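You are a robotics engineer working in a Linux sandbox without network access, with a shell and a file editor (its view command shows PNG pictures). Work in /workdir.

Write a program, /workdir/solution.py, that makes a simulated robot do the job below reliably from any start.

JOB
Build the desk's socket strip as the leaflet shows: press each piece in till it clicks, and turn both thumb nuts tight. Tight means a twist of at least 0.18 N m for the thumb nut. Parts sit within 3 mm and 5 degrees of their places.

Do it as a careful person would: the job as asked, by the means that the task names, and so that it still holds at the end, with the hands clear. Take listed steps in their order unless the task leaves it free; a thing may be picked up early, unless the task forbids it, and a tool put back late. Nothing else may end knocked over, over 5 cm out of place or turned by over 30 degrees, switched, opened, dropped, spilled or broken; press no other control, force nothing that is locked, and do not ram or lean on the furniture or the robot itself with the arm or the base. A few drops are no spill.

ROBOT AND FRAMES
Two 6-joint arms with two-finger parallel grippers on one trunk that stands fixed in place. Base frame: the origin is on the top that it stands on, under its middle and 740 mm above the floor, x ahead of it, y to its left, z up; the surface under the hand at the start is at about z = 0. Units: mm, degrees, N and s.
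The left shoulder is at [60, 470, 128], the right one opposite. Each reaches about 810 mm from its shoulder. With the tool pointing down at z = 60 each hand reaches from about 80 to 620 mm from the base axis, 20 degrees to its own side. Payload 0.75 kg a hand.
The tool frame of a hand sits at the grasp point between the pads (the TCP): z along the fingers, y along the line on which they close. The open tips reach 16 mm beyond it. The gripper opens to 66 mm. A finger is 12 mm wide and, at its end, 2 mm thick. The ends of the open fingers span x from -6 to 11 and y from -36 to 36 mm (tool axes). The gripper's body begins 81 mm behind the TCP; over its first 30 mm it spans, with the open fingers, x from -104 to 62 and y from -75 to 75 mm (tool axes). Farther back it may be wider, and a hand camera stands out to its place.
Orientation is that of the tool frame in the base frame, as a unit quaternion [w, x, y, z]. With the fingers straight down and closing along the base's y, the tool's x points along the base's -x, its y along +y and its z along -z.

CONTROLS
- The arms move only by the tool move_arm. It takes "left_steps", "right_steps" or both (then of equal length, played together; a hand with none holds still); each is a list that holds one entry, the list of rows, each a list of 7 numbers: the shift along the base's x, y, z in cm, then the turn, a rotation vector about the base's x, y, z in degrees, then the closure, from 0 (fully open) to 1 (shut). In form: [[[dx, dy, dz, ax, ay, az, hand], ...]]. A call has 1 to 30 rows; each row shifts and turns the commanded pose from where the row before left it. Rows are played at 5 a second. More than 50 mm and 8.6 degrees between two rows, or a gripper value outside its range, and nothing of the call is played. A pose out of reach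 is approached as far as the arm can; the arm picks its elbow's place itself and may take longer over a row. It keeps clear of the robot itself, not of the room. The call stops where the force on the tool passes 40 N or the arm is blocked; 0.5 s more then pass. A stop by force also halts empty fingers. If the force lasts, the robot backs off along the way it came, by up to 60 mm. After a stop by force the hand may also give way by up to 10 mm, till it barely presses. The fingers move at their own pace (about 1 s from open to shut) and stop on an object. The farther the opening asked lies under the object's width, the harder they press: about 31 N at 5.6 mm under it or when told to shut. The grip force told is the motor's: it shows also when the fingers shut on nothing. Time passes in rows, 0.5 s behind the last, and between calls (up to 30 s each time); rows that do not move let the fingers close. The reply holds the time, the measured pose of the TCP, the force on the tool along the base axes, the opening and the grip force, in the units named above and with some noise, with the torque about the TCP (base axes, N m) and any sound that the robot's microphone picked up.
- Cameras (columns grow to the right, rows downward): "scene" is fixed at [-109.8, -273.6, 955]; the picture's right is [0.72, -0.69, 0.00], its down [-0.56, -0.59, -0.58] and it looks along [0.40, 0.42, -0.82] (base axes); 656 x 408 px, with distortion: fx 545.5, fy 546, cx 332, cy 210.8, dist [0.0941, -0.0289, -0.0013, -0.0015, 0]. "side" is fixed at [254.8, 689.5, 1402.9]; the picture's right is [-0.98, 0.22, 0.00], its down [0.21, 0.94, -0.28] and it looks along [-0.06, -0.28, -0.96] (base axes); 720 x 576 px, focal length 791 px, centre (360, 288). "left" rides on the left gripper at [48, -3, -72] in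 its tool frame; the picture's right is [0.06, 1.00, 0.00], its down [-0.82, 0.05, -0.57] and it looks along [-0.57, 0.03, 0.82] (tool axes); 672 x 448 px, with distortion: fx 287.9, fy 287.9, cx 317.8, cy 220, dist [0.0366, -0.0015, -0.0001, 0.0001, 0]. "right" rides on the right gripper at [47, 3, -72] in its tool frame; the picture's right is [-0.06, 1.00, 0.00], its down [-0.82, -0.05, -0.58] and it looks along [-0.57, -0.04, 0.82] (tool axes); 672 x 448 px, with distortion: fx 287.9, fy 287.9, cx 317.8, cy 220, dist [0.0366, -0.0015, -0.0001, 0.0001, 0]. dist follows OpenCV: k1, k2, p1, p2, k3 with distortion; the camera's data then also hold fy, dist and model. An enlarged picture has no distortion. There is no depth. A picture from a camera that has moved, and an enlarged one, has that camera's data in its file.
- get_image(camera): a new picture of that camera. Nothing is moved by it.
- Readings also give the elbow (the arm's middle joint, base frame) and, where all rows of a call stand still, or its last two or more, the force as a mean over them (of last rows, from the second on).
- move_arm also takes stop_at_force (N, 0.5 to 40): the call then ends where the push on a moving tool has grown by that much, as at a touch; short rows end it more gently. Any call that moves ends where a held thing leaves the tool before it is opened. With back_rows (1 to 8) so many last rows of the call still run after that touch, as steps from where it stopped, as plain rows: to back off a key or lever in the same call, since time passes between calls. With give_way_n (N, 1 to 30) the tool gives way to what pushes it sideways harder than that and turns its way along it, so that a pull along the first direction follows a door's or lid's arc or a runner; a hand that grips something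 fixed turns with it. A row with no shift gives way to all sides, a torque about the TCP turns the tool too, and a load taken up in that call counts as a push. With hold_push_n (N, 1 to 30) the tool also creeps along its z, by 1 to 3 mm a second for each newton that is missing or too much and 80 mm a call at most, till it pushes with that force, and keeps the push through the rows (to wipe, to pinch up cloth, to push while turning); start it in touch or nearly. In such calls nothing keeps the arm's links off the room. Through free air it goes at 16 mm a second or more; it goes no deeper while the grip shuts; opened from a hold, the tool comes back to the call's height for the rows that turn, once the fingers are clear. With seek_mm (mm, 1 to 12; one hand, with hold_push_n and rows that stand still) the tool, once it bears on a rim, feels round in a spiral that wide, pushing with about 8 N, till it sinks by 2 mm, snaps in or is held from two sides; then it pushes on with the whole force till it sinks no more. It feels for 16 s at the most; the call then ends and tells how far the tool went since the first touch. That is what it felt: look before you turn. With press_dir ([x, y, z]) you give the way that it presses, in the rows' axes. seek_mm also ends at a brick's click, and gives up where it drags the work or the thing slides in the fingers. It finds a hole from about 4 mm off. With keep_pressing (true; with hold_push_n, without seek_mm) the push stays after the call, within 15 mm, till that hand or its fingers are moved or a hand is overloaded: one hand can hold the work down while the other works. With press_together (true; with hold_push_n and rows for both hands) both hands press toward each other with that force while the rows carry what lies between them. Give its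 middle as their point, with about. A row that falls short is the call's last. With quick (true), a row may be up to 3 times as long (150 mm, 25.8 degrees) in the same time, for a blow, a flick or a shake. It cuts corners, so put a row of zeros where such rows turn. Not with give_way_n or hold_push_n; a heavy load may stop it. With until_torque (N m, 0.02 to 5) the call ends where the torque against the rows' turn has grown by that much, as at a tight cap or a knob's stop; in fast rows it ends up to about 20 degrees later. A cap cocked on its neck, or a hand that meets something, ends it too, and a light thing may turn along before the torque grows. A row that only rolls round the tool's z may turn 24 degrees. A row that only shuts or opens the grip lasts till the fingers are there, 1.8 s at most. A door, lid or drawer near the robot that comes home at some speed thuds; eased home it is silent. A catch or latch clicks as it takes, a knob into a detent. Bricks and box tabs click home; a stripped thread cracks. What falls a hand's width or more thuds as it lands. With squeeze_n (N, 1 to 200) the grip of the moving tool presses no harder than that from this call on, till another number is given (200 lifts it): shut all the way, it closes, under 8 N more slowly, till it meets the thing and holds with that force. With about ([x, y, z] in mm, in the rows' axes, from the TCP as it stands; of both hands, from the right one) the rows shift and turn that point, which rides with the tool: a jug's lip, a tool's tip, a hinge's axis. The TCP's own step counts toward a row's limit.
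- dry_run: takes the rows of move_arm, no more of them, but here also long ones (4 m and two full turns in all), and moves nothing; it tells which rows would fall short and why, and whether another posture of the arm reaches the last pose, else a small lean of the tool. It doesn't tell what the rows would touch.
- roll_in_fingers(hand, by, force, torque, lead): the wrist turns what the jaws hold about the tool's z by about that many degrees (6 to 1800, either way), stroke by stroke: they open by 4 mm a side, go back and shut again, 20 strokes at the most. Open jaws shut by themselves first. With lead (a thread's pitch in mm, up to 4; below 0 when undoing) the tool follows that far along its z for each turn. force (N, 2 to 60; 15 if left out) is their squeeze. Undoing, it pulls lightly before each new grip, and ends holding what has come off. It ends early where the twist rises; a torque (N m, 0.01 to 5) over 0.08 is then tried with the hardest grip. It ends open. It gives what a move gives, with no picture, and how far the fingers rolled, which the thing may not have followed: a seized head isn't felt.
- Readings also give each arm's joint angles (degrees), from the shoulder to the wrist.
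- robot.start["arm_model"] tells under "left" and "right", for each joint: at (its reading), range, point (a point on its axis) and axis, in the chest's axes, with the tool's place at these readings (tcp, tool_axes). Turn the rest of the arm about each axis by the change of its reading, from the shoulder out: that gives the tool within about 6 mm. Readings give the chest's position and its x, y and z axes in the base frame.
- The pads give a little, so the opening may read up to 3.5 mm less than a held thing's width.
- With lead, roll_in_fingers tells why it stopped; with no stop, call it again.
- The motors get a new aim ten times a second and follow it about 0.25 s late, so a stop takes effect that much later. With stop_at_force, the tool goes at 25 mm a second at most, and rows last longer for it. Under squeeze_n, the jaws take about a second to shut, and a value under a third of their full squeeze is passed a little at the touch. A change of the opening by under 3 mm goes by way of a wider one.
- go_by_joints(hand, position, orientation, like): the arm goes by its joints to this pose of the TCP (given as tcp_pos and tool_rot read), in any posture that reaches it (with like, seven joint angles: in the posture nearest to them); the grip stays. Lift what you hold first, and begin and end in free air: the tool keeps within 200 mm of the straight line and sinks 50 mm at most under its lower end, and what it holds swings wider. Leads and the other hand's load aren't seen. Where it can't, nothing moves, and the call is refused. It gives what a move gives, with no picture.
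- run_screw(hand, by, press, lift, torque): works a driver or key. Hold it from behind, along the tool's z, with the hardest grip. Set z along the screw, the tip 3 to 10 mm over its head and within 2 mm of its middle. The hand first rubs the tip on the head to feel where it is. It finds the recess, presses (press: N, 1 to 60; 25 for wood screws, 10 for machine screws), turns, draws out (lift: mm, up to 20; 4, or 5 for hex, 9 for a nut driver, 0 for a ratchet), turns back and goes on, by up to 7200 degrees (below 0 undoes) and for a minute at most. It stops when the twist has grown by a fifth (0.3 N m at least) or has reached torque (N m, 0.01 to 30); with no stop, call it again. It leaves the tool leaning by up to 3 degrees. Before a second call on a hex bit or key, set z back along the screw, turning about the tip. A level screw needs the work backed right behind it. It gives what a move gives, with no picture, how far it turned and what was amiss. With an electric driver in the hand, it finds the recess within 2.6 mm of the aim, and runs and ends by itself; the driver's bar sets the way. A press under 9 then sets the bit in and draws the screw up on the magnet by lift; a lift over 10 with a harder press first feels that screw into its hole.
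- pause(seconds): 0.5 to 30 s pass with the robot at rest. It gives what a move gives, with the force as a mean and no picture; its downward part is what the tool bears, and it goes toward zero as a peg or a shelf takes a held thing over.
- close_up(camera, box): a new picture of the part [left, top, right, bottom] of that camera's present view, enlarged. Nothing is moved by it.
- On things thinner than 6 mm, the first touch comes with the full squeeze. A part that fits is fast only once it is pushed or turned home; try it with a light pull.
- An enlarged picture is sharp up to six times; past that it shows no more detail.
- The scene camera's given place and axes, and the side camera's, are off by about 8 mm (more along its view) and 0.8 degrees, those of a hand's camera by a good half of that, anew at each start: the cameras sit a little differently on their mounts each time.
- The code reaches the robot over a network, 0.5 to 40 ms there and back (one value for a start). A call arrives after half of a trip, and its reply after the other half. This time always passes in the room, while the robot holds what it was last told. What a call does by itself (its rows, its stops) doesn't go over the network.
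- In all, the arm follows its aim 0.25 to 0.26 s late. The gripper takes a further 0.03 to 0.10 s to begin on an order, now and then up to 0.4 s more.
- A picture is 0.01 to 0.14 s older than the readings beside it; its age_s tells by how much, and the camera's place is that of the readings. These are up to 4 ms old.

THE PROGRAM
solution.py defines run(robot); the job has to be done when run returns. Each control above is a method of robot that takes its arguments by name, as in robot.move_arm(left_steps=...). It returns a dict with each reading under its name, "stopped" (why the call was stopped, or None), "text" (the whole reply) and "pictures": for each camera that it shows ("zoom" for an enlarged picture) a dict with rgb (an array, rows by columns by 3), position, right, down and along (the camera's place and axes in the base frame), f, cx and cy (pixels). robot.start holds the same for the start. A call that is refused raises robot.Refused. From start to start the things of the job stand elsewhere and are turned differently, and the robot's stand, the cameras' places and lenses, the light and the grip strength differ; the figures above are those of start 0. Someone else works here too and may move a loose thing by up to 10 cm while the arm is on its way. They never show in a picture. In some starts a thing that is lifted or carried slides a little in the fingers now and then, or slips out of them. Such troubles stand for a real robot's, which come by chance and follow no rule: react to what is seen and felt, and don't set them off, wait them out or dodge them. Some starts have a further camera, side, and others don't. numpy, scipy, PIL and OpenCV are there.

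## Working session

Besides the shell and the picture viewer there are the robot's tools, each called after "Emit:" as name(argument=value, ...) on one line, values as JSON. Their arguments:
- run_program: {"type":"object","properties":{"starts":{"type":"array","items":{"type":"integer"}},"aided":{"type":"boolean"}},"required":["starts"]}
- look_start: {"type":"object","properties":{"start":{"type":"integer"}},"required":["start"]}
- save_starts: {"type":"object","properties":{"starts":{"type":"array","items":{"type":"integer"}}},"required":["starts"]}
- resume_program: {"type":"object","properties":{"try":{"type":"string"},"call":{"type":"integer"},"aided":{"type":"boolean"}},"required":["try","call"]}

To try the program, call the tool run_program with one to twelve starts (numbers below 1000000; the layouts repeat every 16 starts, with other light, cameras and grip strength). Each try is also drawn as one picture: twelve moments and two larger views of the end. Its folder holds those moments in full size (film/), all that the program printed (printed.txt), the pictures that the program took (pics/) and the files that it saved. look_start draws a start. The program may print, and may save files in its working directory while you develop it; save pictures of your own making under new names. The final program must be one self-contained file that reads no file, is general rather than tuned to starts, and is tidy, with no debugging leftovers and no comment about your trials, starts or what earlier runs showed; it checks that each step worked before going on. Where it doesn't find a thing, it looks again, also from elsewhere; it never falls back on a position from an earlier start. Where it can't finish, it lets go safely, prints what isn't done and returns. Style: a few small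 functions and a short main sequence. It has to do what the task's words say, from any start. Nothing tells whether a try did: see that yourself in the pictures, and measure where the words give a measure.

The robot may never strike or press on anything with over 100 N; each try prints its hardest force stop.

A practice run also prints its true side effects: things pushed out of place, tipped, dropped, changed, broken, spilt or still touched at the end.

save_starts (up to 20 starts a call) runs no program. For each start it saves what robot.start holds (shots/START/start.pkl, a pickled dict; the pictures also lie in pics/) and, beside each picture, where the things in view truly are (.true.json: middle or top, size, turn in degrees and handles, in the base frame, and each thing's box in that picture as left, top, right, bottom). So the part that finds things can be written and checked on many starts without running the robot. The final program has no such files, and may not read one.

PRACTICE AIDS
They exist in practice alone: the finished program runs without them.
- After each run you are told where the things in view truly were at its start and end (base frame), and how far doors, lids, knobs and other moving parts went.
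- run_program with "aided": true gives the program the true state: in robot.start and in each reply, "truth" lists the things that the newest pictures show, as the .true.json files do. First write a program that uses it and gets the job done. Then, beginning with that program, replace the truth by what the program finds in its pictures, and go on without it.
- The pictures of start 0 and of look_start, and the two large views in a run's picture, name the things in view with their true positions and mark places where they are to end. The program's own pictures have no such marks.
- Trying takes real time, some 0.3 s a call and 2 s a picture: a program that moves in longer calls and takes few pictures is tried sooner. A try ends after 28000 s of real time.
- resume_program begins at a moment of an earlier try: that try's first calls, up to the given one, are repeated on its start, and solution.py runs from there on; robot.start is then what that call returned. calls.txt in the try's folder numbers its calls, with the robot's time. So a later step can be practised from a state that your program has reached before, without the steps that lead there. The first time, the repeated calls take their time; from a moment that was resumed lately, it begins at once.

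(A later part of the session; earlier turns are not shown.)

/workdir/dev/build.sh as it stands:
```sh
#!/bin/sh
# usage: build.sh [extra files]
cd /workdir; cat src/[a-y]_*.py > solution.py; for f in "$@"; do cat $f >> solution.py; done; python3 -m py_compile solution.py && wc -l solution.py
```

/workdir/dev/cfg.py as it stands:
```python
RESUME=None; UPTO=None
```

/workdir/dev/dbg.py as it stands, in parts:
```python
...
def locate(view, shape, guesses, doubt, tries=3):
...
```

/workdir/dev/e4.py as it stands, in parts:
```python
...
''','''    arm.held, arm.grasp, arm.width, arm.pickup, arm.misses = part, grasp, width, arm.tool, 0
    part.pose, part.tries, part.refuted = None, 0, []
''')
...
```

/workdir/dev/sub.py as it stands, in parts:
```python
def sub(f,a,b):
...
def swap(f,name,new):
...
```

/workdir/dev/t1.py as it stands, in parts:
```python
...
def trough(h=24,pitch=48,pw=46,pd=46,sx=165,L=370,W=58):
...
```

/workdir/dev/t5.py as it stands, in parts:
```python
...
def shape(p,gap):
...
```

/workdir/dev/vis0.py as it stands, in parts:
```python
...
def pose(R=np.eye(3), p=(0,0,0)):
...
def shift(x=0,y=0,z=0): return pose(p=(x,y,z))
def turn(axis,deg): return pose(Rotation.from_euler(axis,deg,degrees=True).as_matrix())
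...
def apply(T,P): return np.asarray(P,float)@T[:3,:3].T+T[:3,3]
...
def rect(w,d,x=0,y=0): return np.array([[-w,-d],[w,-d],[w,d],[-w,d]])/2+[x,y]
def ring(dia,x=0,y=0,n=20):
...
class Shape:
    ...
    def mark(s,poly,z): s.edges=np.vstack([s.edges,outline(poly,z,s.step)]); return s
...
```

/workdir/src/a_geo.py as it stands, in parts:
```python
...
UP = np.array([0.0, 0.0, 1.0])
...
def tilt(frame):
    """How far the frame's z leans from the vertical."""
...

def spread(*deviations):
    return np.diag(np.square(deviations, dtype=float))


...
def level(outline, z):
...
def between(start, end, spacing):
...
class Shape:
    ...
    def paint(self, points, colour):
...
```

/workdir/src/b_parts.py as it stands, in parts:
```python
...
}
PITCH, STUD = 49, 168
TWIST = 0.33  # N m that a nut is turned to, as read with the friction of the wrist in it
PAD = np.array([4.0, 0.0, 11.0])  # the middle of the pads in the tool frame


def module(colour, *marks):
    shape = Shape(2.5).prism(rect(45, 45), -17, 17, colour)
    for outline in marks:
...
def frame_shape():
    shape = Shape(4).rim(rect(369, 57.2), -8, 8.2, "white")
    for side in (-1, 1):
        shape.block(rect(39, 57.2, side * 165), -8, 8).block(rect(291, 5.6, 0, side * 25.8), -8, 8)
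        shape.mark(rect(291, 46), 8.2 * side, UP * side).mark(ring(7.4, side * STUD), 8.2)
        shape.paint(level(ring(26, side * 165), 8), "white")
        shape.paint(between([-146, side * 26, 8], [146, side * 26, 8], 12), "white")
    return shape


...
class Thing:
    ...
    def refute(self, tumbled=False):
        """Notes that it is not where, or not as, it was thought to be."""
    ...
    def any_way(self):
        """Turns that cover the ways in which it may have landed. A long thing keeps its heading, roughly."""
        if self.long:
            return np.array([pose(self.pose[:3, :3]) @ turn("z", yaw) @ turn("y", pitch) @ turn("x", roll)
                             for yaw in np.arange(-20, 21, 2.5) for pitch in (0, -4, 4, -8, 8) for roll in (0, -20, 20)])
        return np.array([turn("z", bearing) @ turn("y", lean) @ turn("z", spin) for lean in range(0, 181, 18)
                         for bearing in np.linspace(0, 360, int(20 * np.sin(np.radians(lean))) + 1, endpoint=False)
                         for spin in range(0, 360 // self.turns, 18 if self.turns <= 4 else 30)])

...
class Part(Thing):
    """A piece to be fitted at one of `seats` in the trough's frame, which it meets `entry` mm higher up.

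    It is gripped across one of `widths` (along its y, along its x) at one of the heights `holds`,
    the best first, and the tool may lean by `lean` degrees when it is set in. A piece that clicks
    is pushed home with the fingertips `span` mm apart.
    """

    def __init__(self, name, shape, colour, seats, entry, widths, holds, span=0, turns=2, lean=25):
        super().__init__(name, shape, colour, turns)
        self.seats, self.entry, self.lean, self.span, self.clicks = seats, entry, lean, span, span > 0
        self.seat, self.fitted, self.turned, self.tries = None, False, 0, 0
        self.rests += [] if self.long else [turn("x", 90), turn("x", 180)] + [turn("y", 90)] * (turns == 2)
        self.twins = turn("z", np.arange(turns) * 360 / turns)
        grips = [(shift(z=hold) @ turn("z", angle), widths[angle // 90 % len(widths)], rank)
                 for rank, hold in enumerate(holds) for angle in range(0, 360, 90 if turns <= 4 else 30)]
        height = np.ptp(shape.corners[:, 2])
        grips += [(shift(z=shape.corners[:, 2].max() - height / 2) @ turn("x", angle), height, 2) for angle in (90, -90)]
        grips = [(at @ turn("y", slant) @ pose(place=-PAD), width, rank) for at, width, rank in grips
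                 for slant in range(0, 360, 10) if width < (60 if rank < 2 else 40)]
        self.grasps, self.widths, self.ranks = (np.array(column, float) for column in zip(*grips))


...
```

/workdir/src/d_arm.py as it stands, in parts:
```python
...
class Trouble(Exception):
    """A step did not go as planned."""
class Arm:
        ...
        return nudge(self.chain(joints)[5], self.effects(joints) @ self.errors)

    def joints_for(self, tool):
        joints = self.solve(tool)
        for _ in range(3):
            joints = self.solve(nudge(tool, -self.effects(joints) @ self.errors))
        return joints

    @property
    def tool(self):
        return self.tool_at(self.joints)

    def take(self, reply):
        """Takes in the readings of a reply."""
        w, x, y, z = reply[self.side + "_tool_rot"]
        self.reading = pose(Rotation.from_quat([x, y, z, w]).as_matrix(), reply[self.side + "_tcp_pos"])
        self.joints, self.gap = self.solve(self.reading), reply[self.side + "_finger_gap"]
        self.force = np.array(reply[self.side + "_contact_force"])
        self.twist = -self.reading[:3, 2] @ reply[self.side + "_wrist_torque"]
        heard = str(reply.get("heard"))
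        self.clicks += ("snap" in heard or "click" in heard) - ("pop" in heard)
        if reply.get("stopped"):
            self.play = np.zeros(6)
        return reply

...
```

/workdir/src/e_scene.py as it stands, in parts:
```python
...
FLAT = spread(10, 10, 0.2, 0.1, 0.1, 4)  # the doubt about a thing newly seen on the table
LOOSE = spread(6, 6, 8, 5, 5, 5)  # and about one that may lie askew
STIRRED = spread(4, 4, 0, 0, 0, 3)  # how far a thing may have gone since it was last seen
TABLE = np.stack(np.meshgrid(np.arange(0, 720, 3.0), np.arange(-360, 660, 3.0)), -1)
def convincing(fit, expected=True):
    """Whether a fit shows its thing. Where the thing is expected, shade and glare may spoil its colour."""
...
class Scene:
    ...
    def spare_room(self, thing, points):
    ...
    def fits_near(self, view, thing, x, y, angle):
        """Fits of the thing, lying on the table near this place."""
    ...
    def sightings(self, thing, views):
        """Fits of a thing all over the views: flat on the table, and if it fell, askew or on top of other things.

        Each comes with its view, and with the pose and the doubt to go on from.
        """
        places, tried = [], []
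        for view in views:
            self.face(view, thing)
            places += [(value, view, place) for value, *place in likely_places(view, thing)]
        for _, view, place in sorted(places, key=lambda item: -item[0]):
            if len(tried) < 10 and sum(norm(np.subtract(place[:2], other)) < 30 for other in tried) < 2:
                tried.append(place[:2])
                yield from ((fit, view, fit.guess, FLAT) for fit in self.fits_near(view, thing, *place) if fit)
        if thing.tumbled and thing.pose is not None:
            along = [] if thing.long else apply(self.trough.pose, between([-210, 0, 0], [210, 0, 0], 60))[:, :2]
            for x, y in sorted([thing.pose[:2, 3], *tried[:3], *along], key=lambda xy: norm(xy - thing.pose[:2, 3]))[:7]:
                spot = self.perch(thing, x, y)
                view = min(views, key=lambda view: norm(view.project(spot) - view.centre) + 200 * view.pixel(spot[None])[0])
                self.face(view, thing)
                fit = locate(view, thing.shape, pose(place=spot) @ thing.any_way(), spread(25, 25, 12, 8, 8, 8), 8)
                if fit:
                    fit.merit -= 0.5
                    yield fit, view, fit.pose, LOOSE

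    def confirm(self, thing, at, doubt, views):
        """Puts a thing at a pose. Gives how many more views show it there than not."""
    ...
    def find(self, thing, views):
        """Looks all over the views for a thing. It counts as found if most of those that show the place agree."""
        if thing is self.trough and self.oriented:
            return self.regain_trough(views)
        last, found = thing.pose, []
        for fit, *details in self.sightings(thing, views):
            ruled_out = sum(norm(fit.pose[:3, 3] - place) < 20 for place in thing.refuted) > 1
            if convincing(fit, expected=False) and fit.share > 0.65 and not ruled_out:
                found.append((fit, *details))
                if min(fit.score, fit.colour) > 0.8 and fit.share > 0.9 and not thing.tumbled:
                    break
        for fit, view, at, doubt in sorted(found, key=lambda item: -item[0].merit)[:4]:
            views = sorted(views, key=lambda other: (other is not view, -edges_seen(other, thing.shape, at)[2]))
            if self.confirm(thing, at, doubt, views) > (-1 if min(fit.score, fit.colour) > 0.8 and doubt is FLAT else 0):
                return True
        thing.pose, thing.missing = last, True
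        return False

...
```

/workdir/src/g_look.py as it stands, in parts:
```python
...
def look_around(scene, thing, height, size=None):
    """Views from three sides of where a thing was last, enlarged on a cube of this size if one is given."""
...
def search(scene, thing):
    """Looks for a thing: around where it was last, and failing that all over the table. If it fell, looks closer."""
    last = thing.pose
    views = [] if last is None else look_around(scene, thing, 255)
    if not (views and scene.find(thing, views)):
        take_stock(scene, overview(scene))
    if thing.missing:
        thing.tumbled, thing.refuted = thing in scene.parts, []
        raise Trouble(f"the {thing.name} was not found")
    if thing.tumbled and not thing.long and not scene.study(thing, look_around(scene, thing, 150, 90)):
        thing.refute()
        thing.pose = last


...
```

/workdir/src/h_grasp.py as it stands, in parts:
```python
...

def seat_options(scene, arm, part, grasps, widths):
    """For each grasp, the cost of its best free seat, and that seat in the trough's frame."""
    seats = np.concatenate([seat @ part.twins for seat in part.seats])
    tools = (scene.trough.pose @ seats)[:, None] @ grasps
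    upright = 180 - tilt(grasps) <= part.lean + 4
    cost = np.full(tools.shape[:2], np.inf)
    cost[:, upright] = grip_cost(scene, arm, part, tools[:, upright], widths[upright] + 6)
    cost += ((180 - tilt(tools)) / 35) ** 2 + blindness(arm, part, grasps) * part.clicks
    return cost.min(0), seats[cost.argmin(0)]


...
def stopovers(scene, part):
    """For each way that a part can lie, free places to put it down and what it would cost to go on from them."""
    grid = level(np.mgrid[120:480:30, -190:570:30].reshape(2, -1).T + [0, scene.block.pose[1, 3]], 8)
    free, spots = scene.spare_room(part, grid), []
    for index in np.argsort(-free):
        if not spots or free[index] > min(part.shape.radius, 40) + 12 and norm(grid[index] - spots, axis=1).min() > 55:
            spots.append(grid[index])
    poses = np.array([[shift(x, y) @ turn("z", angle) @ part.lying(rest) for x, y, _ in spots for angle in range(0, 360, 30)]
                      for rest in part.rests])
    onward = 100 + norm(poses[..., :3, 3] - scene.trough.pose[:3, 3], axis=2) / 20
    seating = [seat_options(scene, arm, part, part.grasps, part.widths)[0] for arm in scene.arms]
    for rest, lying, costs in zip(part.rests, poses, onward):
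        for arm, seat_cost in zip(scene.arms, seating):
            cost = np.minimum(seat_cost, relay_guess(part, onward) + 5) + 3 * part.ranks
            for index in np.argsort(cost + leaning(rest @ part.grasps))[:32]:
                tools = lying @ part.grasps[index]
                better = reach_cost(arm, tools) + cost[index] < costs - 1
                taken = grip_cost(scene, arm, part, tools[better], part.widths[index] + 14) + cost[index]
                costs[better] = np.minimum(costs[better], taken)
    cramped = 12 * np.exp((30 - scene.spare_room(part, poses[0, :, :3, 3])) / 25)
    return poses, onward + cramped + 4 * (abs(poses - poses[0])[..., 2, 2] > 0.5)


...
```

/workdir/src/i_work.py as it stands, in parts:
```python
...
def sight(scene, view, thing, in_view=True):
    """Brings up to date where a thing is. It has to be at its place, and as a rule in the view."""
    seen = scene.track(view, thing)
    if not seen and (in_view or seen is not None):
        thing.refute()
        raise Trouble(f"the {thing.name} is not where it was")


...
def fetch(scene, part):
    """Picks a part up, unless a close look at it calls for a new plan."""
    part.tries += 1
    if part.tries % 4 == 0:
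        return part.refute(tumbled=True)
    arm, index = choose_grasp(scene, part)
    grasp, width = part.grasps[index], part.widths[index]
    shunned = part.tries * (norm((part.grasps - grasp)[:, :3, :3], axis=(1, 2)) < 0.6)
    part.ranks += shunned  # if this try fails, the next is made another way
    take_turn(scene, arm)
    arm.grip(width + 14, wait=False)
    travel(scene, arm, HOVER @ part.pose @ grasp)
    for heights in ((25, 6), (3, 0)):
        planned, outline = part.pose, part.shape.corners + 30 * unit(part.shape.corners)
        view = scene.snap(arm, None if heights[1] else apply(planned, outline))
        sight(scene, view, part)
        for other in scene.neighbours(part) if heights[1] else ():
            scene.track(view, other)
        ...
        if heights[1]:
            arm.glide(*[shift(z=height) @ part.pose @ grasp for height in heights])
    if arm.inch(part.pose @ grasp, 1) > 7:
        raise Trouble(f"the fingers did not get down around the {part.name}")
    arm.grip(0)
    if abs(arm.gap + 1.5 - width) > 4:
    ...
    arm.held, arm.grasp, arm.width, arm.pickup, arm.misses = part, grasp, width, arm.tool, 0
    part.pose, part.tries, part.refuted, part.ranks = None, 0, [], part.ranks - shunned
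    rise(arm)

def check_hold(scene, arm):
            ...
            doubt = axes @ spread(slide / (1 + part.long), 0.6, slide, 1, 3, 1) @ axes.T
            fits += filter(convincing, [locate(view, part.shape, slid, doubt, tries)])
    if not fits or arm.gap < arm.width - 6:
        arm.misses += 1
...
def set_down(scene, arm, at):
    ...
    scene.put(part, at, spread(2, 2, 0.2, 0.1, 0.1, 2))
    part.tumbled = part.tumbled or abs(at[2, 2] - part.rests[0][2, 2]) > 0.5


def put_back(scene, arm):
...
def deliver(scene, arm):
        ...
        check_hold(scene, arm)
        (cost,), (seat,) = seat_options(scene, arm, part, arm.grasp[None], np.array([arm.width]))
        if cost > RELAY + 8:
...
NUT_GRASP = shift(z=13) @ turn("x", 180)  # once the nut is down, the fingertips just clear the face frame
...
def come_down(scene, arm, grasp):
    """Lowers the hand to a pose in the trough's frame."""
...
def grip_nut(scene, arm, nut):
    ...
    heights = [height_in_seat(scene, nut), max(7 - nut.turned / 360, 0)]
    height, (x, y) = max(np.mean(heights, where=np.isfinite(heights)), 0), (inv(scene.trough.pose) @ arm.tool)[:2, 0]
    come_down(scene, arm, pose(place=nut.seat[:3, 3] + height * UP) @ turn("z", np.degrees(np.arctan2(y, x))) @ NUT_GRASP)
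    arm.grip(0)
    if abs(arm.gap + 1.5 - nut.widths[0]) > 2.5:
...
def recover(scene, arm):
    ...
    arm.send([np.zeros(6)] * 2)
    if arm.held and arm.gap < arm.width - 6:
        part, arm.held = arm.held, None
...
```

```bash
cd /workdir; cat dev/dbg.py dev/lg.sh dev/cpl.py dev/load.py dev/sub.py; cat dev/t63.py; df -h /workdir | tail -1; nproc; free -g
```

```text
# ---- development only
import pickle, time, traceback, sys
np.set_printoptions(suppress=True, linewidth=200, precision=1)
cv2.setNumThreads(1)
LOG = open('log.txt', 'w'); CUR = {}
def log(*a): print(*a, file=LOG, flush=True)
def brief(r, side, twist=False):
    other = 'right' if side == 'left' else 'left'
    return ' | '.join(l for l in r['text'].split('\n') if not l.startswith(other) and not any(k in l for k in ('tcp_pos', 'tool_rot', 'joint', 'elbow', 'chest', 'contact_force', 'stops so far', 'finger_force', 'wrist_torque' if not twist else 'XX'))).replace('; the commanded pose is now the measured one', '').replace(' (the readings are from after the stop)', '').replace(side + '_', '').replace(f'the {side} tool went since the first touch', 'went').replace('it sank and bears again, or is held from two sides', 'sank').replace(f' ({side} hand)', '')
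class Recorder:
    def __init__(s, robot):
        s.robot, s.start, s.Refused, s.n, s.t = robot, robot.start, robot.Refused, 0, 0
        s.f = open('calls.pkl', 'wb'); pickle.dump({k: v for k, v in robot.start.items()}, s.f)
    def __getattr__(s, name):
        def call(**kw):
            r = getattr(s.robot, name)(**kw); s.n += 1; s.t = r.get('t', s.t)
            slim = dict(r); slim['pictures'] = {k: {**p, 'rgb': cv2.imencode('.png', p['rgb'])[1]} for k, p in r.get('pictures', {}).items()}
            pickle.dump((name, kw, slim), s.f); s.f.flush()
            if name != 'close_up' and (r.get('stopped') or 'heard' in r or kw.get('hold_push_n', 0) > 1 or name != 'move_arm'):
                log(f'  #{s.n}', {k: v for k, v in kw.items() if k in ('hold_push_n', 'seek_mm', 'until_torque')} or '', brief(r, kw.get('hand') or ('left' if 'left_steps' in kw else 'right'), 'until_torque' in kw))
            return r
        return call
def state_of(o, memo):
    if id(o) in memo: return memo[id(o)]
    if isinstance(o, Recorder): return ('@robot',)
    if isinstance(o, (Scene, Arm, Thing, Shape, View)):
        memo[id(o)] = r = ['@obj', type(o).__name__, {}]
        r[2].update({k: state_of(v, memo) for k, v in o.__dict__.items() if k != 'tone'}); return r
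    if isinstance(o, dict): return ('@dict', [(state_of(k, memo), state_of(v, memo)) for k, v in o.items()])
    if type(o) in (list, tuple):
        memo[id(o)] = r = ['@' + type(o).__name__, []]; r[1] += [state_of(v, memo) for v in o]; return r
    return o
def object_of(o, memo):
    if not isinstance(o, (list, tuple)): return o
    if id(o) in memo: return memo[id(o)]
    if o[0] == '@robot': return CUR['robot']
    if o[0] == '@dict': return {object_of(k, memo): object_of(v, memo) for k, v in o[1]}
    if o[0] == '@obj':
        memo[id(o)] = r = object.__new__(globals()[o[1]]); r.__dict__.update({k: object_of(v, memo) for k, v in o[2].items()}); return r
    if o[0] == '@tuple': return tuple(object_of(v, memo) for v in o[1])
    memo[id(o)] = r = []; r += [object_of(v, memo) for v in o[1]]; return r
def checkpoint(scene):
    pickle.dump(state_of(scene, {}), open(f"cp{CUR['robot'].n}.pkl", 'wb'))
def show(view, items, name):
    im = (255 * np.clip(np.exp(view.tone[..., :1] + np.dstack([-view.tone[..., 2] * 2 / 3, view.tone[..., 2] / 3 - view.tone[..., 1] / 2, view.tone[..., 2] / 3 + view.tone[..., 1] / 2])) * .5, 0, 1) ** .7).astype(np.uint8).copy()
    for (sh, T), col in zip(items, ((255, 0, 255), (0, 255, 255), (255, 255, 0))):
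        for u in view.project(apply(T, edges_seen(view, sh, T)[0])): cv2.circle(im, tuple((u * 16).astype(int)), 10, col, -1, cv2.LINE_AA, 4)
    cv2.imwrite(name, im, [cv2.IMWRITE_JPEG_QUALITY, 85])
_locate = locate
def locate(view, shape, guesses, doubt, tries=3):
    f = _locate(view, shape, guesses, doubt, tries)
    if not CUR.get('quiet') and f and f.score and hasattr(view, 'arm'):
        CUR['k'] = CUR.get('k', 0) + 1; name = f"f{CUR['robot'].n:03d}_{CUR['k']}.jpg"; show(view, [(shape, f.pose)], name)
        who = [t.name for t in CUR['scene'].things if t.shape is shape][0]
        log(f'     {name} {who} s{f.score:.2f} c{f.colour:.2f} sh{f.share:.2f} m{f.merit:.1f}', step_to(f.pose, guesses[0]))
    return f
def where(t): return f'{t.name} ' + ('?' if t.pose is None else f'{t.pose[:3, 3]} yaw {np.degrees(np.arctan2(t.pose[1, 0], t.pose[0, 0])):.0f} tilt {tilt(t.pose):.0f}') + ' MISSING' * bool(t.missing)
_find = Scene.find
def find(self, thing, views, *a):
    CUR['quiet'] = 1; r = _find(self, thing, views, *a); CUR['quiet'] = 0; log('  find', where(thing)); return r
Scene.find = find
_study = Scene.study
def study(self, thing, views):
    CUR['quiet'] = 1; r = _study(self, thing, views); CUR['quiet'] = 0; log('  study', r, where(thing), round(thing.merit, 1))
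    for k, view in enumerate(views): self.face(view, thing); show(view, [(thing.shape, thing.pose)], f"s{CUR['robot'].n:03d}_{k}.jpg")
    return r
Scene.study = study
def trace(name, after=None):
    inner = globals()[name]
    def outer(scene, *a):
        log(f" {name} #{CUR['robot'].n} t={CUR['robot'].t}", *[x.side if isinstance(x, Arm) else where(x) for x in a if isinstance(x, (Arm, Thing))])
        try: r = inner(scene, *a)
        except Exception as e:
            if not hasattr(e, 'told'): e.told = 1; log(f"!! #{CUR['robot'].n}", repr(e))
            raise
        if after: log('   ->', after(scene, r, *a))
        return r
    globals()[name] = outer
for name in 'search set_down put_back push_home tighten recover find_yellow_end'.split(): trace(name)
trace('fetch', lambda s, r, p: [(a.side, 'width', a.width, 'gap', a.gap, 'lean', round(180 - tilt(a.tool))) for a in s.arms if a.held])
trace('line_up', lambda s, r, a, seat: (step_to(inv(s.trough.pose) @ a.tool @ inv(a.grasp), seat), 'lean', round(180 - tilt(a.tool))))
trace('press_in', lambda s, r, a, seat: (step_to(inv(s.trough.pose) @ a.tool @ inv(a.grasp), seat), 'clicks', a.clicks))
trace('height_in_seat', lambda s, r, p: ('sits', p.name, round(r, 1), step_to(inv(s.trough.pose) @ p.pose, p.seat)))
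trace('grip_nut', lambda s, r, a, n: ('height', round(r, 1), 'gap', a.gap))
trace('stroke', lambda s, r, a, n, *x: (round(r, 2), s.trough.pose[:2, 3]))
_next = next_step
def next_step(scene, part):
    CUR['scene'] = scene; checkpoint(scene); log(f"== cp{CUR['robot'].n} cpu={time.process_time():.0f} {part.name}")
    if UPTO and scene.parts.index(part) >= UPTO: part.fitted = True; return
    _next(scene, part)
def patch(scene):
    for t in scene.things: t.refuted = getattr(t, 'refuted', []); t.merit = 0; t.tumbled = getattr(t, 'tumbled', getattr(t, 'dropped', False))
    for old, new in zip(scene.parts, job_parts()):
        for k, v in new.__dict__.items():
            if k not in ('pose', 'missing', 'tumbled', 'lights', 'refuted', 'seat', 'seats', 'fitted', 'turned', 'merit') or not hasattr(old, k): setattr(old, k, v)
    scene.trough.shape = trough_shape(); scene.fixtures[0] = robot_shape(), np.eye(4)
    for p in scene.parts:
        if p.fitted: scene.trough.shape.add(p.shape, p.seat)
    for arm in scene.arms:
        if CUR['robot']: arm.take({**CUR['robot'].start, 'heard': None})
        if not hasattr(arm, 'clicks'): arm.clicks = sum(p.clicks and p.fitted for p in scene.parts) * (arm is scene.active)
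_run, _Scene = run, Scene
def run(robot):
    CUR['robot'] = robot = Recorder(robot)
    if RESUME:
        robot.n = int(RESUME.split('cp')[-1][:-4]); scene = object_of(pickle.load(open(RESUME, 'rb')), {})
        patch(scene)
        Scene.__init__ = lambda self, robot: self.__dict__.update(scene.__dict__)
    try: _run(robot)
    except Exception: log(traceback.format_exc()); raise
    log('END', robot.n, robot.t)
#!/bin/sh
# usage: lg.sh folder from to   (call numbers)
awk -v a=$2 -v b=$3 '/^== cp/{n=substr($2,3)+0} n>=a&&n<=b' /workdir/runs/$1/log.txt | sed 's/np.float64//; s/\.jpg//; s/  */ /g; s/\[ /[/g; s/ module//; s/yellow network //; s/the commanded pose is now the measured one//' | cut -c1-${4:-170}
# loads a checkpoint into the current source
from load import *
import load
def restore(folder,cp):
    G=load.__dict__; src=open('/workdir/dev/dbg.py').read()
    a=src.index('def object_of'); b=src.index('def checkpoint'); c=src.index('def patch'); d=src.index('_run, _Scene')
    G['CUR']={'robot':None}; exec(src[a:b]+src[c:d],G)
    sc=G['object_of'](pickle.load(open(f'/workdir/runs/{folder}/cp{cp}.pkl','rb')),{}); G['patch'](sc); sc.fixtures[0]=(robot_shape(),np.eye(4)); return sc
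import os; os.environ.setdefault('OMP_NUM_THREADS','1'); os.environ.setdefault('OPENBLAS_NUM_THREADS','1')
import glob,sys,pickle,time,json; sys.path.insert(0,'/workdir/dev')
for f in sorted(glob.glob(os.environ.get('SRC','/workdir/src')+'/[a-y]_*.py')): exec(compile(open(f).read(),f,'exec'))
from mont import mont
np.set_printoptions(suppress=True,linewidth=200,precision=2)
cv2.setNumThreads(1)
def truth(st):
    T={}
    for f in glob.glob(f'/workdir/shots/{st}/pics/*.true.json'):
        for t in json.load(open(f))['things']: T[(t['name'],tuple(t['centre']))]=t
    return list(T.values())
def draw(view,rgb,items,gain=1.4,im=None,col=(255,0,255)):
    if im is None: im=(255*(rgb[:,:,::-1]/255.)**(1/gain)).astype(np.uint8).copy()
    for sh,T in items:
        for u in view.project(apply(T,edges_seen(view,sh,T)[0])): cv2.circle(im,tuple((u*16).astype(int)),9,col,-1,cv2.LINE_AA,4)
    return im
def versus(thing,tr):
    c=[t for t in tr if thing.name in t['name']]
    if thing.pose is None or not c: return None
    t=min(c,key=lambda t:norm(thing.pose[:3,3]-t['centre'])); d=thing.pose[:3,3]-t['centre']; d[2]+=12*(thing.name=='trough')+2*('switch' in thing.name)
    return np.r_[d,(np.degrees(np.arctan2(thing.pose[1,0],thing.pose[0,0]))-t['yaw']+90)%180-90 if thing.turns<3 else 0]
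def calls(folder):
    f=open(f'/workdir/runs/{folder}/calls.pkl','rb'); start=pickle.load(f); L=[]
    while True:
        try: L.append(pickle.load(f))
        except Exception: return start,L
def unpack(r):
    r=dict(r); r['pictures']={k:{**p,'rgb':cv2.imdecode(p['rgb'],1)} for k,p in r['pictures'].items()}; return r
class Shown:
    reply=None
    def close_up(s,camera,box): return s.reply or dict(pictures=dict(zoom=s.start["pictures"][camera]))
def survey_views(folder,most=11):
    rb=Shown(); rb.start,L=calls(folder); sc=Scene(rb); V=[]; n=0
    for name,kw,r in L:
        if name=='move_arm': sc.arms['right_steps' in kw].take(r)
        else:
            arm=sc.arms[kw['camera']=='right']; rb.reply=unpack(r); n+=1
            if n<3: arm.find_mount()
            elif len(V)>=most: break
            else: V.append(sc.snap(arm)); V[-1].rgb=rb.reply['pictures']['zoom']['rgb']
    return sc,V
def true_pose(thing,t):
    c=np.array(t['centre'],float); c[2]-=12*(thing.name=='trough')+2*('switch' in thing.name)
    return shift(*c)@turn('z',t['yaw'])@thing.rests[0]
STARTS=[0,2,3,5,6,7,8,10,12,13]
def sub(f,a,b):
    f=f if '/' in f else '/workdir/src/'+f.replace('.py','')+'.py'
    s=open(f).read(); assert s.count(a)==1,(f,a,s.count(a)); open(f,'w').write(s.replace(a,b))
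def swap(f,name,new):
    import re
    f='/workdir/src/'+f.replace('.py','')+'.py'; s=open(f).read(); m=re.search(r'^( *)def '+name+r'\(.*?(?=^(?:\1def |\1@|def |class |# ---|[A-Z@])|\Z)',s,re.S|re.M); assert m,name
    tail=m[0][len(m[0].rstrip('\n')):]; open(f,'w').write(s[:m.start()]+(new.strip('\n')+tail if new else '')+s[m.end():])
from cpl import *
sc=restore('026_start58',1092); p=sc.parts[-1]; arm,i=choose_grasp(sc,p); g=p.grasps[i]
def detail(sc,arm,p,g,w):
    seats=np.concatenate([s@p.twins for s in p.seats]); tools=sc.trough.pose@seats@g
    print(' lean',180-tilt(g),'ease',arm.ease(tools),arm.ease(HOVER@tools),'room',room(sc,arm,tools,w+6,[p]),'blind',blindness(arm,p,g[None]),'joints',arm.solve(tools).round())
    print(' cost',seat_options(sc,arm,p,g[None],np.array([w]))[0])
print(arm.side,i,p.ranks[i]); detail(sc,arm,p,g,p.widths[i])
for cp in (1102,1118,1084,900):
    sc=restore('026_start58',cp); p=sc.parts[-1]; arm=sc.arms[1]; print(cp,step_to(arm.grasp,g)); detail(sc,arm,p,arm.grasp,arm.width)
print(stopover_option(sc,arm,p,arm.grasp,arm.width,*stopovers(sc,p)))
/dev/vda        252G  8.3G   73G  11% /
2
               total        used        free      shared  buff/cache   available
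Mem:               3           0           3           0           0           3
Swap:              0           0           0
```

```bash
cd /workdir/dev; python3 t63.py; ./lg.sh 026_start58 1080 1130 | head -60
```

```text
right 121 0.0
 lean 50.0 ease [4.25  inf] [4.19  inf] room [2.33 2.49] blind [0.] joints [[  94.   45.   69.  -57.   57.   96.]
 [  69.   83.    0.   42.  131. -120.]]
 cost [10.46]
1102 [0. 0. 0. 0. 0. 0.]
 lean 50.0 ease [4.25  inf] [4.19  inf] room [2.29 2.49] blind [0.] joints [[  94.   45.   69.  -57.   57.   96.]
 [  69.   83.    0.   42.  131. -120.]]
 cost [10.49]
1118 [0. 0. 0. 0. 0. 0.]
 lean 50.0 ease [4.25  inf] [4.19  inf] room [2.29 2.49] blind [0.] joints [[  94.   45.   69.  -57.   57.   96.]
 [  69.   83.    0.   42.  131. -120.]]
 cost [10.5]
1084 [0. 0. 0. 0. 0. 0.]
 lean 50.0 ease [4.25  inf] [4.19  inf] room [2.33 2.49] blind [0.] joints [[  94.   45.   69.  -57.   57.   96.]
 [  69.   83.    0.   42.  131. -120.]]
 cost [10.46]
900 [0. 0. 0. 0. 0. 0.]
 lean 50.0 ease [4.24  inf] [4.19  inf] room [2.49 2.49] blind [0.] joints [[  94.   46.   69.  -57.   57.   96.]
 [  69.   83.    0.   42.  131. -121.]]
 cost [10.3]
(np.float64(36.826617201957276), array([[   0.5 ,   -0.  ,    0.87,  120.  ],
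       [   0.87,    0.  ,   -0.5 , -110.4 ],
       [   0.  ,    1.  ,    0.  ,    9.5 ],
       [   0.  ,    0.  ,    0.  ,    1.  ]]))
== cp1084 cpu=584 black charger
 f1085_421 black charger s0.81 c1.00 sh0.97 m5.7 [-0.6 -2.4 -1.5 -7.3 0.2 -0.1]
 set_down #1085 t=2055.0 right
 f1087_422 black charger s0.78 c1.00 sh0.99 m5.2 [0.1 0.2 -0.2 0. 0.2 0. ]
 f1087_423 black charger s0.78 c1.00 sh0.99 m5.3 [0.1 0.2 -0.2 0. 0.2 0. ]
 #1089 {'hold_push_n': 2} t: 2064.9 | mean force: [-0.06, 1.17, 2.93] | finger_gap: 36.1
== cp1092 cpu=587 black charger
 fetch #1092 t=2070.9 black charger [120. -170.9 9.5] yaw 180 tilt 90
 f1094_424 black charger s0.78 c1.00 sh1.00 m5.4 [1.3 -3.8 -1.7 -0.6 0. 0.1]
 f1094_425 black charger s0.42 c0.97 sh0.91 m0.8 [5.8 0.4 -3.1 -0. 0.2 -0.4]
 f1094_426 black charger s0.62 c1.00 sh1.00 m3.5 [1.2 -3.9 -1.9 -0.3 -0.1 0.1]
 f1094_427 black charger s0.34 c0.97 sh1.00 m0.3 [5.8 0.4 -2.9 0. 0.4 0.3]
 f1096_428 black charger s0.76 c1.00 sh1.00 m5.4 [0.4 -1. 0.8 -0.1 0. 0.1]
 f1096_429 black charger s0.37 c0.89 sh0.76 m0.4 [7. 2.5 -0.5 0.1 0.1 -0. ]
 f1096_430 black charger s0.61 c1.00 sh1.00 m3.7 [0.4 -0.9 0.8 -0.3 0.1 0.2]
 f1096_431 black charger s0.37 c0.92 sh0.85 m0.7 [5.3 2.6 -0.1 -0.1 -0.1 -0. ]
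 -> [('right', 'width', (37.0), 'gap', 35.9, 'lean', 41)]
== cp1102 cpu=588 black charger
 f1103_432 black charger s0.83 c1.00 sh0.99 m6.0 [-0.4 -0.6 -1.5 -6.2 -0. 0.3]
 set_down #1103 t=2080.7 right
 f1105_433 black charger s0.79 c1.00 sh0.99 m5.8 [0. 0.3 -0.1 0. 0. -0.1]
 f1105_434 black charger s0.80 c1.00 sh0.99 m5.9 [0. 0.3 -0.1 0. 0. -0.1]
 #1107 {'hold_push_n': 2} t: 2091.0 | mean force: [0.35, 1.01, 2.84] | finger_gap: 35.9
== cp1110 cpu=592 black charger
 fetch #1110 t=2096.2 black charger [120. -170.9 9.5] yaw 180 tilt 90
 f1112_435 black charger s0.84 c1.00 sh1.00 m6.1 [-0.6 0.8 -1.1 -0.5 0.1 -0.2]
 f1112_436 black charger s0.41 c0.98 sh0.88 m1.2 [4.5 5.2 -1. -0.1 -0.1 -1.1]
 f1112_437 black charger s0.67 c1.00 sh1.00 m4.2 [-0.6 0.7 -1.3 -0.2 0.1 -0. ]
 f1112_438 black charger s0.42 c0.96 sh0.84 m1.0 [-6. 5.6 1. -0.5 -0. 0.5]
 f1114_439 black charger s0.79 c1.00 sh1.00 m5.8 [0. -0.2 0.5 -0.1 0. -0. ]
 f1114_440 black charger s0.40 c0.93 sh0.80 m1.0 [5. 1.9 0.4 -0.1 0. 0.5]
 f1114_441 black charger s0.63 c1.00 sh1.00 m4.0 [0.1 -0.5 0.2 0.3 0. -0.1]
 f1114_442 black charger s0.33 c0.92 sh0.90 m-0.2 [-5.4 -3.4 2. -0.3 -0.2 -1.6]
 -> [('right', 'width', (37.0), 'gap', 35.9, 'lean', 41)]
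== cp1118 cpu=594 black charger
 f1119_443 black charger s0.82 c1.00 sh0.98 m5.9 [-0.4 -1.9 -1.4 -7.1 0.2 0.3]
 set_down #1119 t=2104.4 right
 f1121_444 black charger s0.79 c1.00 sh0.97 m5.7 [0.2 -0.5 -0.5 -0.1 0.1 -0.1]
 f1121_445 black charger s0.79 c1.00 sh0.97 m5.7 [0.2 -0.5 -0.5 -0.1 0.1 -0.1]
 #1123 {'hold_push_n': 2} t: 2114.8 | mean force: [0.2, 1.05, 3.0] | finger_gap: 35.9
END 1127 2124.6
```

```bash
cd /workdir/dev; ./lg.sh 026_start63 230 330 | grep -v "^ f[0-9]" | head -70; ls ../runs/026_start63 | head -30
```

```text
== cp237 cpu=163 blue network
 height_in_seat #237 t=451.9 blue network [303.8 -7. 23.8] yaw 95 tilt 1
 -> ('sits', 'blue network', (-0.2), array([0.1, -0. , -0.2, 0.1, -0.4, -0.1]))
== cp238 cpu=163 face frame
 fetch #238 t=451.9 face frame [395.7 103.2 8.1] yaw 89 tilt 0
 -> [('left', 'width', (58.0), 'gap', 57.2, 'lean', 1)]
== cp246 cpu=164 face frame
 line_up #247 t=462.4 left
!! #249 Trouble('the face frame does not sit in the fingers as it should')
 recover #249 t=465.0 left
 #250 t: 466.1 | mean force: [2.16, -3.4, -0.31] | finger_gap: 0.0 | stopped in row 1: the held thing left the tool
== cp252 cpu=165 face frame
 search #252 t=468.8 face frame [295.1 111.9 64. ] yaw 94 tilt 0 MISSING
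 find face frame [295.1 111.9 64. ] yaw 94 tilt 0 MISSING
 find face frame [295.1 111.9 64. ] yaw 94 tilt 0 MISSING
!! #287 Trouble('the face frame was not found')
 recover #287 t=564.1 left
== cp288 cpu=185 face frame
 search #288 t=575.5 face frame [295.1 111.9 64. ] yaw 94 tilt 0 MISSING
 find face frame [288.8 117.7 57.8] yaw 97 tilt 15
== cp294 cpu=195 face frame
 fetch #294 t=590.5 face frame [288.8 117.7 57.8] yaw 97 tilt 15
!! #299 Trouble('the face frame is not where it was')
 recover #299 t=612.0 left
== cp301 cpu=196 face frame
 search #301 t=614.8 face frame [294.9 120.6 54.9] yaw 94 tilt 15 MISSING
 find face frame [294.9 120.6 54.9] yaw 94 tilt 15 MISSING
 find face frame [286.7 100.1 82.2] yaw 96 tilt 43
calls.txt
cp100.pkl
cp119.pkl
cp120.pkl
cp131.pkl
cp148.pkl
cp149.pkl
cp157.pkl
cp174.pkl
cp175.pkl
cp184.pkl
cp2.pkl
cp201.pkl
cp202.pkl
cp210.pkl
cp237.pkl
cp238.pkl
cp246.pkl
cp252.pkl
cp288.pkl
cp29.pkl
cp294.pkl
cp301.pkl
cp31.pkl
cp333.pkl
cp336.pkl
cp369.pkl
cp374.pkl
cp408.pkl
cp42.pkl
```

```bash
cd /workdir/dev; cat > /tmp/e1.py <<'EOF'
import sys; sys.path.insert(0,'/workdir/dev')
from sub import *
# A
sub('h_grasp','''def seat_options(scene, arm, part, grasps, widths):
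    """For each grasp, the cost of its best free seat, and that seat in the trough's frame."""
    seats = np.concatenate([seat @ part.twins for seat in part.seats])
    tools = (scene.trough.pose @ seats)[:, None] @ grasps
    upright = 180 - tilt(grasps) <= part.lean + 4
''','''def seat_options(scene, arm, part, grasps, widths, slack=0):
    """For each grasp, the cost of its best free seat, and that seat in the trough's frame.

    With `slack`, the tool may lean by so many more degrees, and stop so many mm short of home.
    """
    seats = np.concatenate([seat @ part.twins for seat in part.seats])
    tools = (shift(z=slack) @ scene.trough.pose @ seats)[:, None] @ grasps
    upright = 180 - tilt(grasps) <= part.lean + 4 + slack
''')
sub('i_work','arm.grasp[None], np.array([arm.width]))','arm.grasp[None], np.array([arm.width]), slack=3)')
sub('i_work','''    shunned = part.tries * (norm((part.grasps - grasp)[:, :3, :3], axis=(1, 2)) < 0.6)
    part.ranks += shunned  # if this try fails, the next is made another way
''','''    part.ranks += part.tries * (norm((part.grasps - grasp)[:, :3, :3], axis=(1, 2)) < 0.6)  # so a next try goes another way
''')
sub('i_work','part.pose, part.tries, part.refuted, part.ranks = None, 0, [], part.ranks - shunned','part.pose, part.tries, part.refuted = None, 0, []')
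# C
sub('i_work','part.tries % 4 == 0','part.tries % 5 == 0')
sub('i_work','''        thing.refute()
        raise Trouble(f"the {thing.name} is not where''','''        thing.refute(tumbled=bool(thing.refuted) and thing in scene.parts)
        raise Trouble(f"the {thing.name} is not where''')
sub('e_scene','for place in thing.refuted) > 1','for place in thing.refuted) > 2')
# D
sub('i_work','''            fits += filter(convincing, [locate(view, part.shape, slid, doubt, tries)])
    if not fits or arm.gap < arm.width - 6:''','''            fit = locate(view, part.shape, slid, doubt, tries)
            fits += [fit] * bool(convincing(fit) or fit and fit.score > 0.68)
    if not fits or arm.empty:''')
sub('i_work','if arm.held and arm.gap < arm.width - 6:','if arm.held and arm.empty:')
sub('d_arm','''    def take(self, reply):''','''    @property
    def empty(self):
        """Whether the fingers have shut past what they were holding."""
        return self.gap < max(self.width - 6, 1.5)

    def take(self, reply):''')
# B
sub('b_parts','''        shape.mark(rect(291, 46), 8.2 * side, UP * side).mark(ring(7.4, side * STUD), 8.2)
        shape.paint(level(ring(26, side * 165), 8), "white")
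        shape.paint(between([-146, side * 26, 8], [146, side * 26, 8], 12), "white")
''','''        shape.mark(rect(291, 46), 8.2 * side, UP * side).mark(ring(7.4, side * STUD), 8.2)
        for z in (-8, 8):
            shape.paint(np.r_[level(ring(26, side * 165), z), between([-146, side * 26, z], [146, side * 26, z], 12)], "white")
''')
sub('b_parts','''            return np.array([pose(self.pose[:3, :3]) @ turn("z", yaw) @ turn("y", pitch) @ turn("x", roll)
                             for yaw in np.arange(-20, 21, 2.5) for pitch in (0, -4, 4, -8, 8) for roll in (0, -20, 20)])
''','''            return np.array([turn("z", heading(self.pose) + yaw) @ turn("y", pitch) @ turn("x", roll)
                             for yaw in np.arange(-20, 21, 2.5) for pitch in (0, -4, 4, -8, 8)
                             for roll in (0, -20, 20, -43, 43, -66, 66, 90)[:3 if pitch else None]])
''')
sub('a_geo','''def spread(''','''def heading(frame):
    return np.degrees(np.arctan2(frame[1, 0], frame[0, 0]))


def spread(''')
sub('i_work','''    height, (x, y) = max(np.mean(heights, where=np.isfinite(heights)), 0), (inv(scene.trough.pose) @ arm.tool)[:2, 0]
    come_down(scene, arm, pose(place=nut.seat[:3, 3] + height * UP) @ turn("z", np.degrees(np.arctan2(y, x))) @ NUT_GRASP)
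''','''    height, angle = max(np.mean(heights, where=np.isfinite(heights)), 0), heading(inv(scene.trough.pose) @ arm.tool)
    come_down(scene, arm, pose(place=nut.seat[:3, 3] + height * UP) @ turn("z", angle) @ NUT_GRASP)
''')
sub('b_parts','''        self.rests += [] if self.long else [turn("x", 90), turn("x", 180)] + [turn("y", 90)] * (turns == 2)
''','''        self.rests += [TOPPLING] if self.long else [turn("x", 90), turn("x", 180)] + [turn("y", 90)] * (turns == 2)
''')
sub('b_parts','''        grips += [(shift(z=shape.corners[:, 2].max() - height / 2) @ turn("x", angle), height, 2) for angle in (90, -90)]
''','''        middles = [shift(y=y) for y in (-RAIL, RAIL)] if self.long else [shift(z=shape.corners[:, 2].max() - height / 2)]
        grips += [(middle @ turn("x", angle), height, 2) for middle in middles for angle in (90, -90)]
        grips += [(middle @ twin, 6, 3) for middle in middles for twin in self.twins if self.long]
''')
sub('b_parts','PITCH, STUD = 49, 168\n','PITCH, STUD, RAIL = 49, 168, 25.8\n')
sub('b_parts','0, side * 25.8)','0, side * RAIL)')
sub('b_parts','''in the tool frame


def module''','''in the tool frame
TOPPLING = turn("x", 62)  # let go like this, a face frame that was gripped on edge sinks flat


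def module''')
sub('b_parts','''    is pushed home with the fingertips `span` mm apart.
''','''    is pushed home with the fingertips `span` mm apart. The face frame can also be taken by a rail.
''')
sub('h_grasp','''    cramped = 12 * np.exp((30 - scene.spare_room(part, poses[0, :, :3, 3])) / 25)
''','''    spine = between([-STUD, 0, 0], [STUD, 0, 0], 20) if part.long else np.zeros((1, 3))
    free = scene.spare_room(part, apply(poses[0], spine).reshape(-1, 3)).reshape(-1, len(spine)).min(1)
    cramped = 12 * np.exp((30 - free) / 25) + 200 * (free < 40) * part.long
''')
sub('i_work','''    part.tumbled = part.tumbled or abs(at[2, 2] - part.rests[0][2, 2]) > 0.5
''','''    part.tumbled = part.tumbled or abs(at[2, 2] - part.rests[0][2, 2]) > 0.5
    part.missing = part.long and tilt(at) > 20
''')
sub('e_scene','''STIRRED =''','''ASTRAY = spread(25, 25, 12, 8, 8, 8)  # and about one that has fallen
STIRRED =''')
sub('e_scene','thing.any_way(), spread(25, 25, 12, 8, 8, 8), 8)','thing.any_way(), ASTRAY, 8)')
swap('e_scene','study','''
    def study(self, thing, views):
        """Works out from close views how a thing lies that may have landed in any way. Tells whether they show it."""
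        last, guesses, trials = thing.pose, [], []
        for view in views:
            flat = self.fits_near(view, thing, *last[:2, 3], heading(last))
            guesses += [(fit.merit + 1, fit.guess, FLAT) for fit in flat if fit]
            fit = locate(view, thing.shape, pose(place=last[:3, 3]) @ thing.any_way(), ASTRAY if thing.long else 2 * LOOSE, 8)
            guesses += [(fit.merit, fit.pose, LOOSE)] if fit else []
        for _, at, doubt in sorted(guesses, key=lambda guess: -guess[0])[:6]:
            if self.confirm(thing, self.face_up(at) if thing.long else at, doubt, views) > 0:
                points = apply(thing.pose, np.r_[thing.shape.corners, thing.shape.edges[:, :3]])
                unsupported = abs(np.minimum(self.spare_room(thing, points), points[:, 2]).min())
                trials.append((thing.merit + 2 * (doubt is FLAT) - max(unsupported - 3, 0) / 2, thing.pose, doubt))
        thing.pose = last
        return bool(trials) and self.confirm(thing, *max(trials, key=lambda trial: trial[0])[1:], views) > 0

    def face_up(self, at):
        """The fallen face frame's pose with its face on top, or, if it has rolled off the trough onto its edge, outward."""
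        outward = self.trough.pose[:3, 1] * np.sign((inv(self.trough.pose) @ at)[1, 3])
        return at if at[:3, 2] @ (UP + outward / 3) > 0 else at @ turn("x", 180)
''')
sub('g_look','''    if thing.tumbled and not thing.long and not scene.study(thing, look_around(scene, thing, 150, 90)):
''','''    if thing.tumbled and not scene.study(thing, look_around(scene, thing, *((215,) if thing.long else (150, 90)))):
''')
EOF
python3 /tmp/e1.py; cd /workdir; echo "RESUME='/workdir/runs/026_start63/cp252.pkl'; UPTO=7" > dev/cfg.py; dev/build.sh dev/dbg.py dev/cfg.py; sed -n 245,256p runs/026_start63/calls.txt | cut -c1-150; cat dev/t17.py
```

```text
1805 solution.py
245 460.8 s move_arm
246 462.4 s move_arm
247 462.4 s close_up
248 465.0 s move_arm
249 465.0 s close_up
250 466.1 s move_arm
251 467.3 s move_arm
252 468.8 s move_arm
253 471.2 s move_arm
254 471.3 s close_up
255 475.8 s move_arm
256 475.8 s close_up
from load import *
import load
for st in map(int,sys.argv[1:]) if sys.argv[1:] else [0]+list(range(2,15)):
    rb=Shown(); rb.start=pickle.load(open(f'/workdir/shots/{st}/start.pkl','rb')); sc=Scene(rb); tr=truth(st); used=[]; sc.unknown=[]
    for th in sc.things[1:]:
        t=[t for t in tr if th.name in t['name'] and t not in used][0]; used.append(t); sc.put(th,true_pose(th,t))
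    B={0:(362,-40),2:(367,19),3:(314,-83),4:(318,-83),5:(362,-138),6:(361,-134),7:(372,-35),11:(367,-44),9:(372,-135),8:(370,-131),10:(370,-134),12:(368,-132),13:(365,-137)}.get(st)
    if B: sc.put(sc.block,shift(*B,12)); sc.fixtures.append((furniture_shape(250+{7:-50,11:120,15:-45}.get(st,0)),shift(*B,12)))
    out=[]; t0=time.process_time()
    for p in sc.parts:
        o=p.name[:3]+p.name.split()[-1][0]+':'
        for k in range(4):
            try: arm,i=choose_grasp(sc,p)
            except Trouble: o+='STUCK'; break
            sc.active=arm; g=p.grasps[i]; o+=f'{arm.side[0].upper()}{180-tilt(p.pose@g):.0f}'
            (c,),(seat,)=seat_options(sc,arm,p,g[None],p.widths[i:i+1])
            if c>RELAY+8:
                c2,at=stopover_option(sc,arm,p,g,p.widths[i],*stopovers(sc,p))
                if c2<c: p.pose=at; o+=f'>{180-tilt(at@g):.0f}({at[0,3]:.0f},{at[1,3]:.0f},{tilt(at):.0f})'; continue
            o+=f'>{180-tilt(seat@g):.0f}c{c:.0f}'; break
        p.pose=None; sc.trough.shape.add(p.shape,seat); p.seats[:]=[s for s in p.seats if norm(s[:3,3]-seat[:3,3])>1]; out.append(o)
    print(st,f'{time.process_time()-t0:.0f}s',' '.join(out),flush=True)
```

Emit:
resume_program(try="026_start63", call=252)

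```text
start 63: the program ran to its end; ended at 694 s after 105 calls; force stops 0; side effects: none; picture: runs/027_start63/film.png
truly, at the start (base frame, mm): socket trough middle [298.0, 114.0, 26.0], turned -85.0 degrees; face frame middle [402.0, 103.0, 8.0], turned -90.0 degrees; black switch module middle [200.0, 221.0, 19.0], turned -149.0 degrees; grey fuse module middle [120.0, 304.0, 17.0], turned -41.0 degrees; white socket module middle [319.0, 355.0, 17.0], turned 30.0 degrees; red socket module middle [345.0, 479.0, 17.0], turned 110.0 degrees; green charging module middle [473.0, 388.0, 17.0], turned -93.0 degrees; blue network module middle [239.0, 445.0, 17.0], turned -148.0 degrees; thumb nut middle [215.0, -135.0, 8.0], turned -158.0 degrees; yellow network insert middle [201.0, -185.0, 15.0], turned -79.0 degrees; thumb nut middle [307.0, -210.0, 8.0], turned -88.0 degrees; yellow network insert middle [465.0, 96.0, 15.0], turned -95.0 degrees; white charger middle [162.0, -247.0, 12.0], turned -47.0 degrees; black charger middle [534.0, -237.0, 12.0], turned 33.0 degrees; orange fuse carrier middle [468.0, -206.0, 15.0], turned 61.0 degrees; leaflet middle [608.0, 79.0, 133.0], turned -86.0 degrees
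truly, at the end (base frame, mm): socket trough middle [298.0, 114.0, 26.0], turned -85.0 degrees; face frame middle [298.0, 113.0, 32.0], turned 95.0 degrees; black switch module middle [288.0, 236.0, 27.0], turned -86.0 degrees; grey fuse module middle [292.0, 187.0, 25.0], turned -85.0 degrees; white socket module middle [296.0, 138.0, 26.0], turned -85.0 degrees; red socket module middle [300.0, 89.0, 25.0], turned 95.0 degrees; green charging module middle [304.0, 41.0, 26.0], turned -85.0 degrees; blue network module middle [308.0, -8.0, 25.0], turned -86.0 degrees; thumb nut middle [215.0, -135.0, 8.0], turned -158.0 degrees; yellow network insert middle [201.0, -185.0, 15.0], turned -79.0 degrees; thumb nut middle [307.0, -210.0, 8.0], turned -88.0 degrees; yellow network insert middle [465.0, 96.0, 15.0], turned -95.0 degrees; white charger middle [162.0, -247.0, 12.0], turned -47.0 degrees; black charger middle [534.0, -237.0, 12.0], turned 33.0 degrees; orange fuse carrier middle [468.0, -206.0, 15.0], turned 61.0 degrees; red label bottle middle [330.0, -428.0, 67.0], turned -90.0 degrees
Trouble: the face frame is not where it was.
Trouble: the face frame is not where it was.
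The socket strip is built.
```

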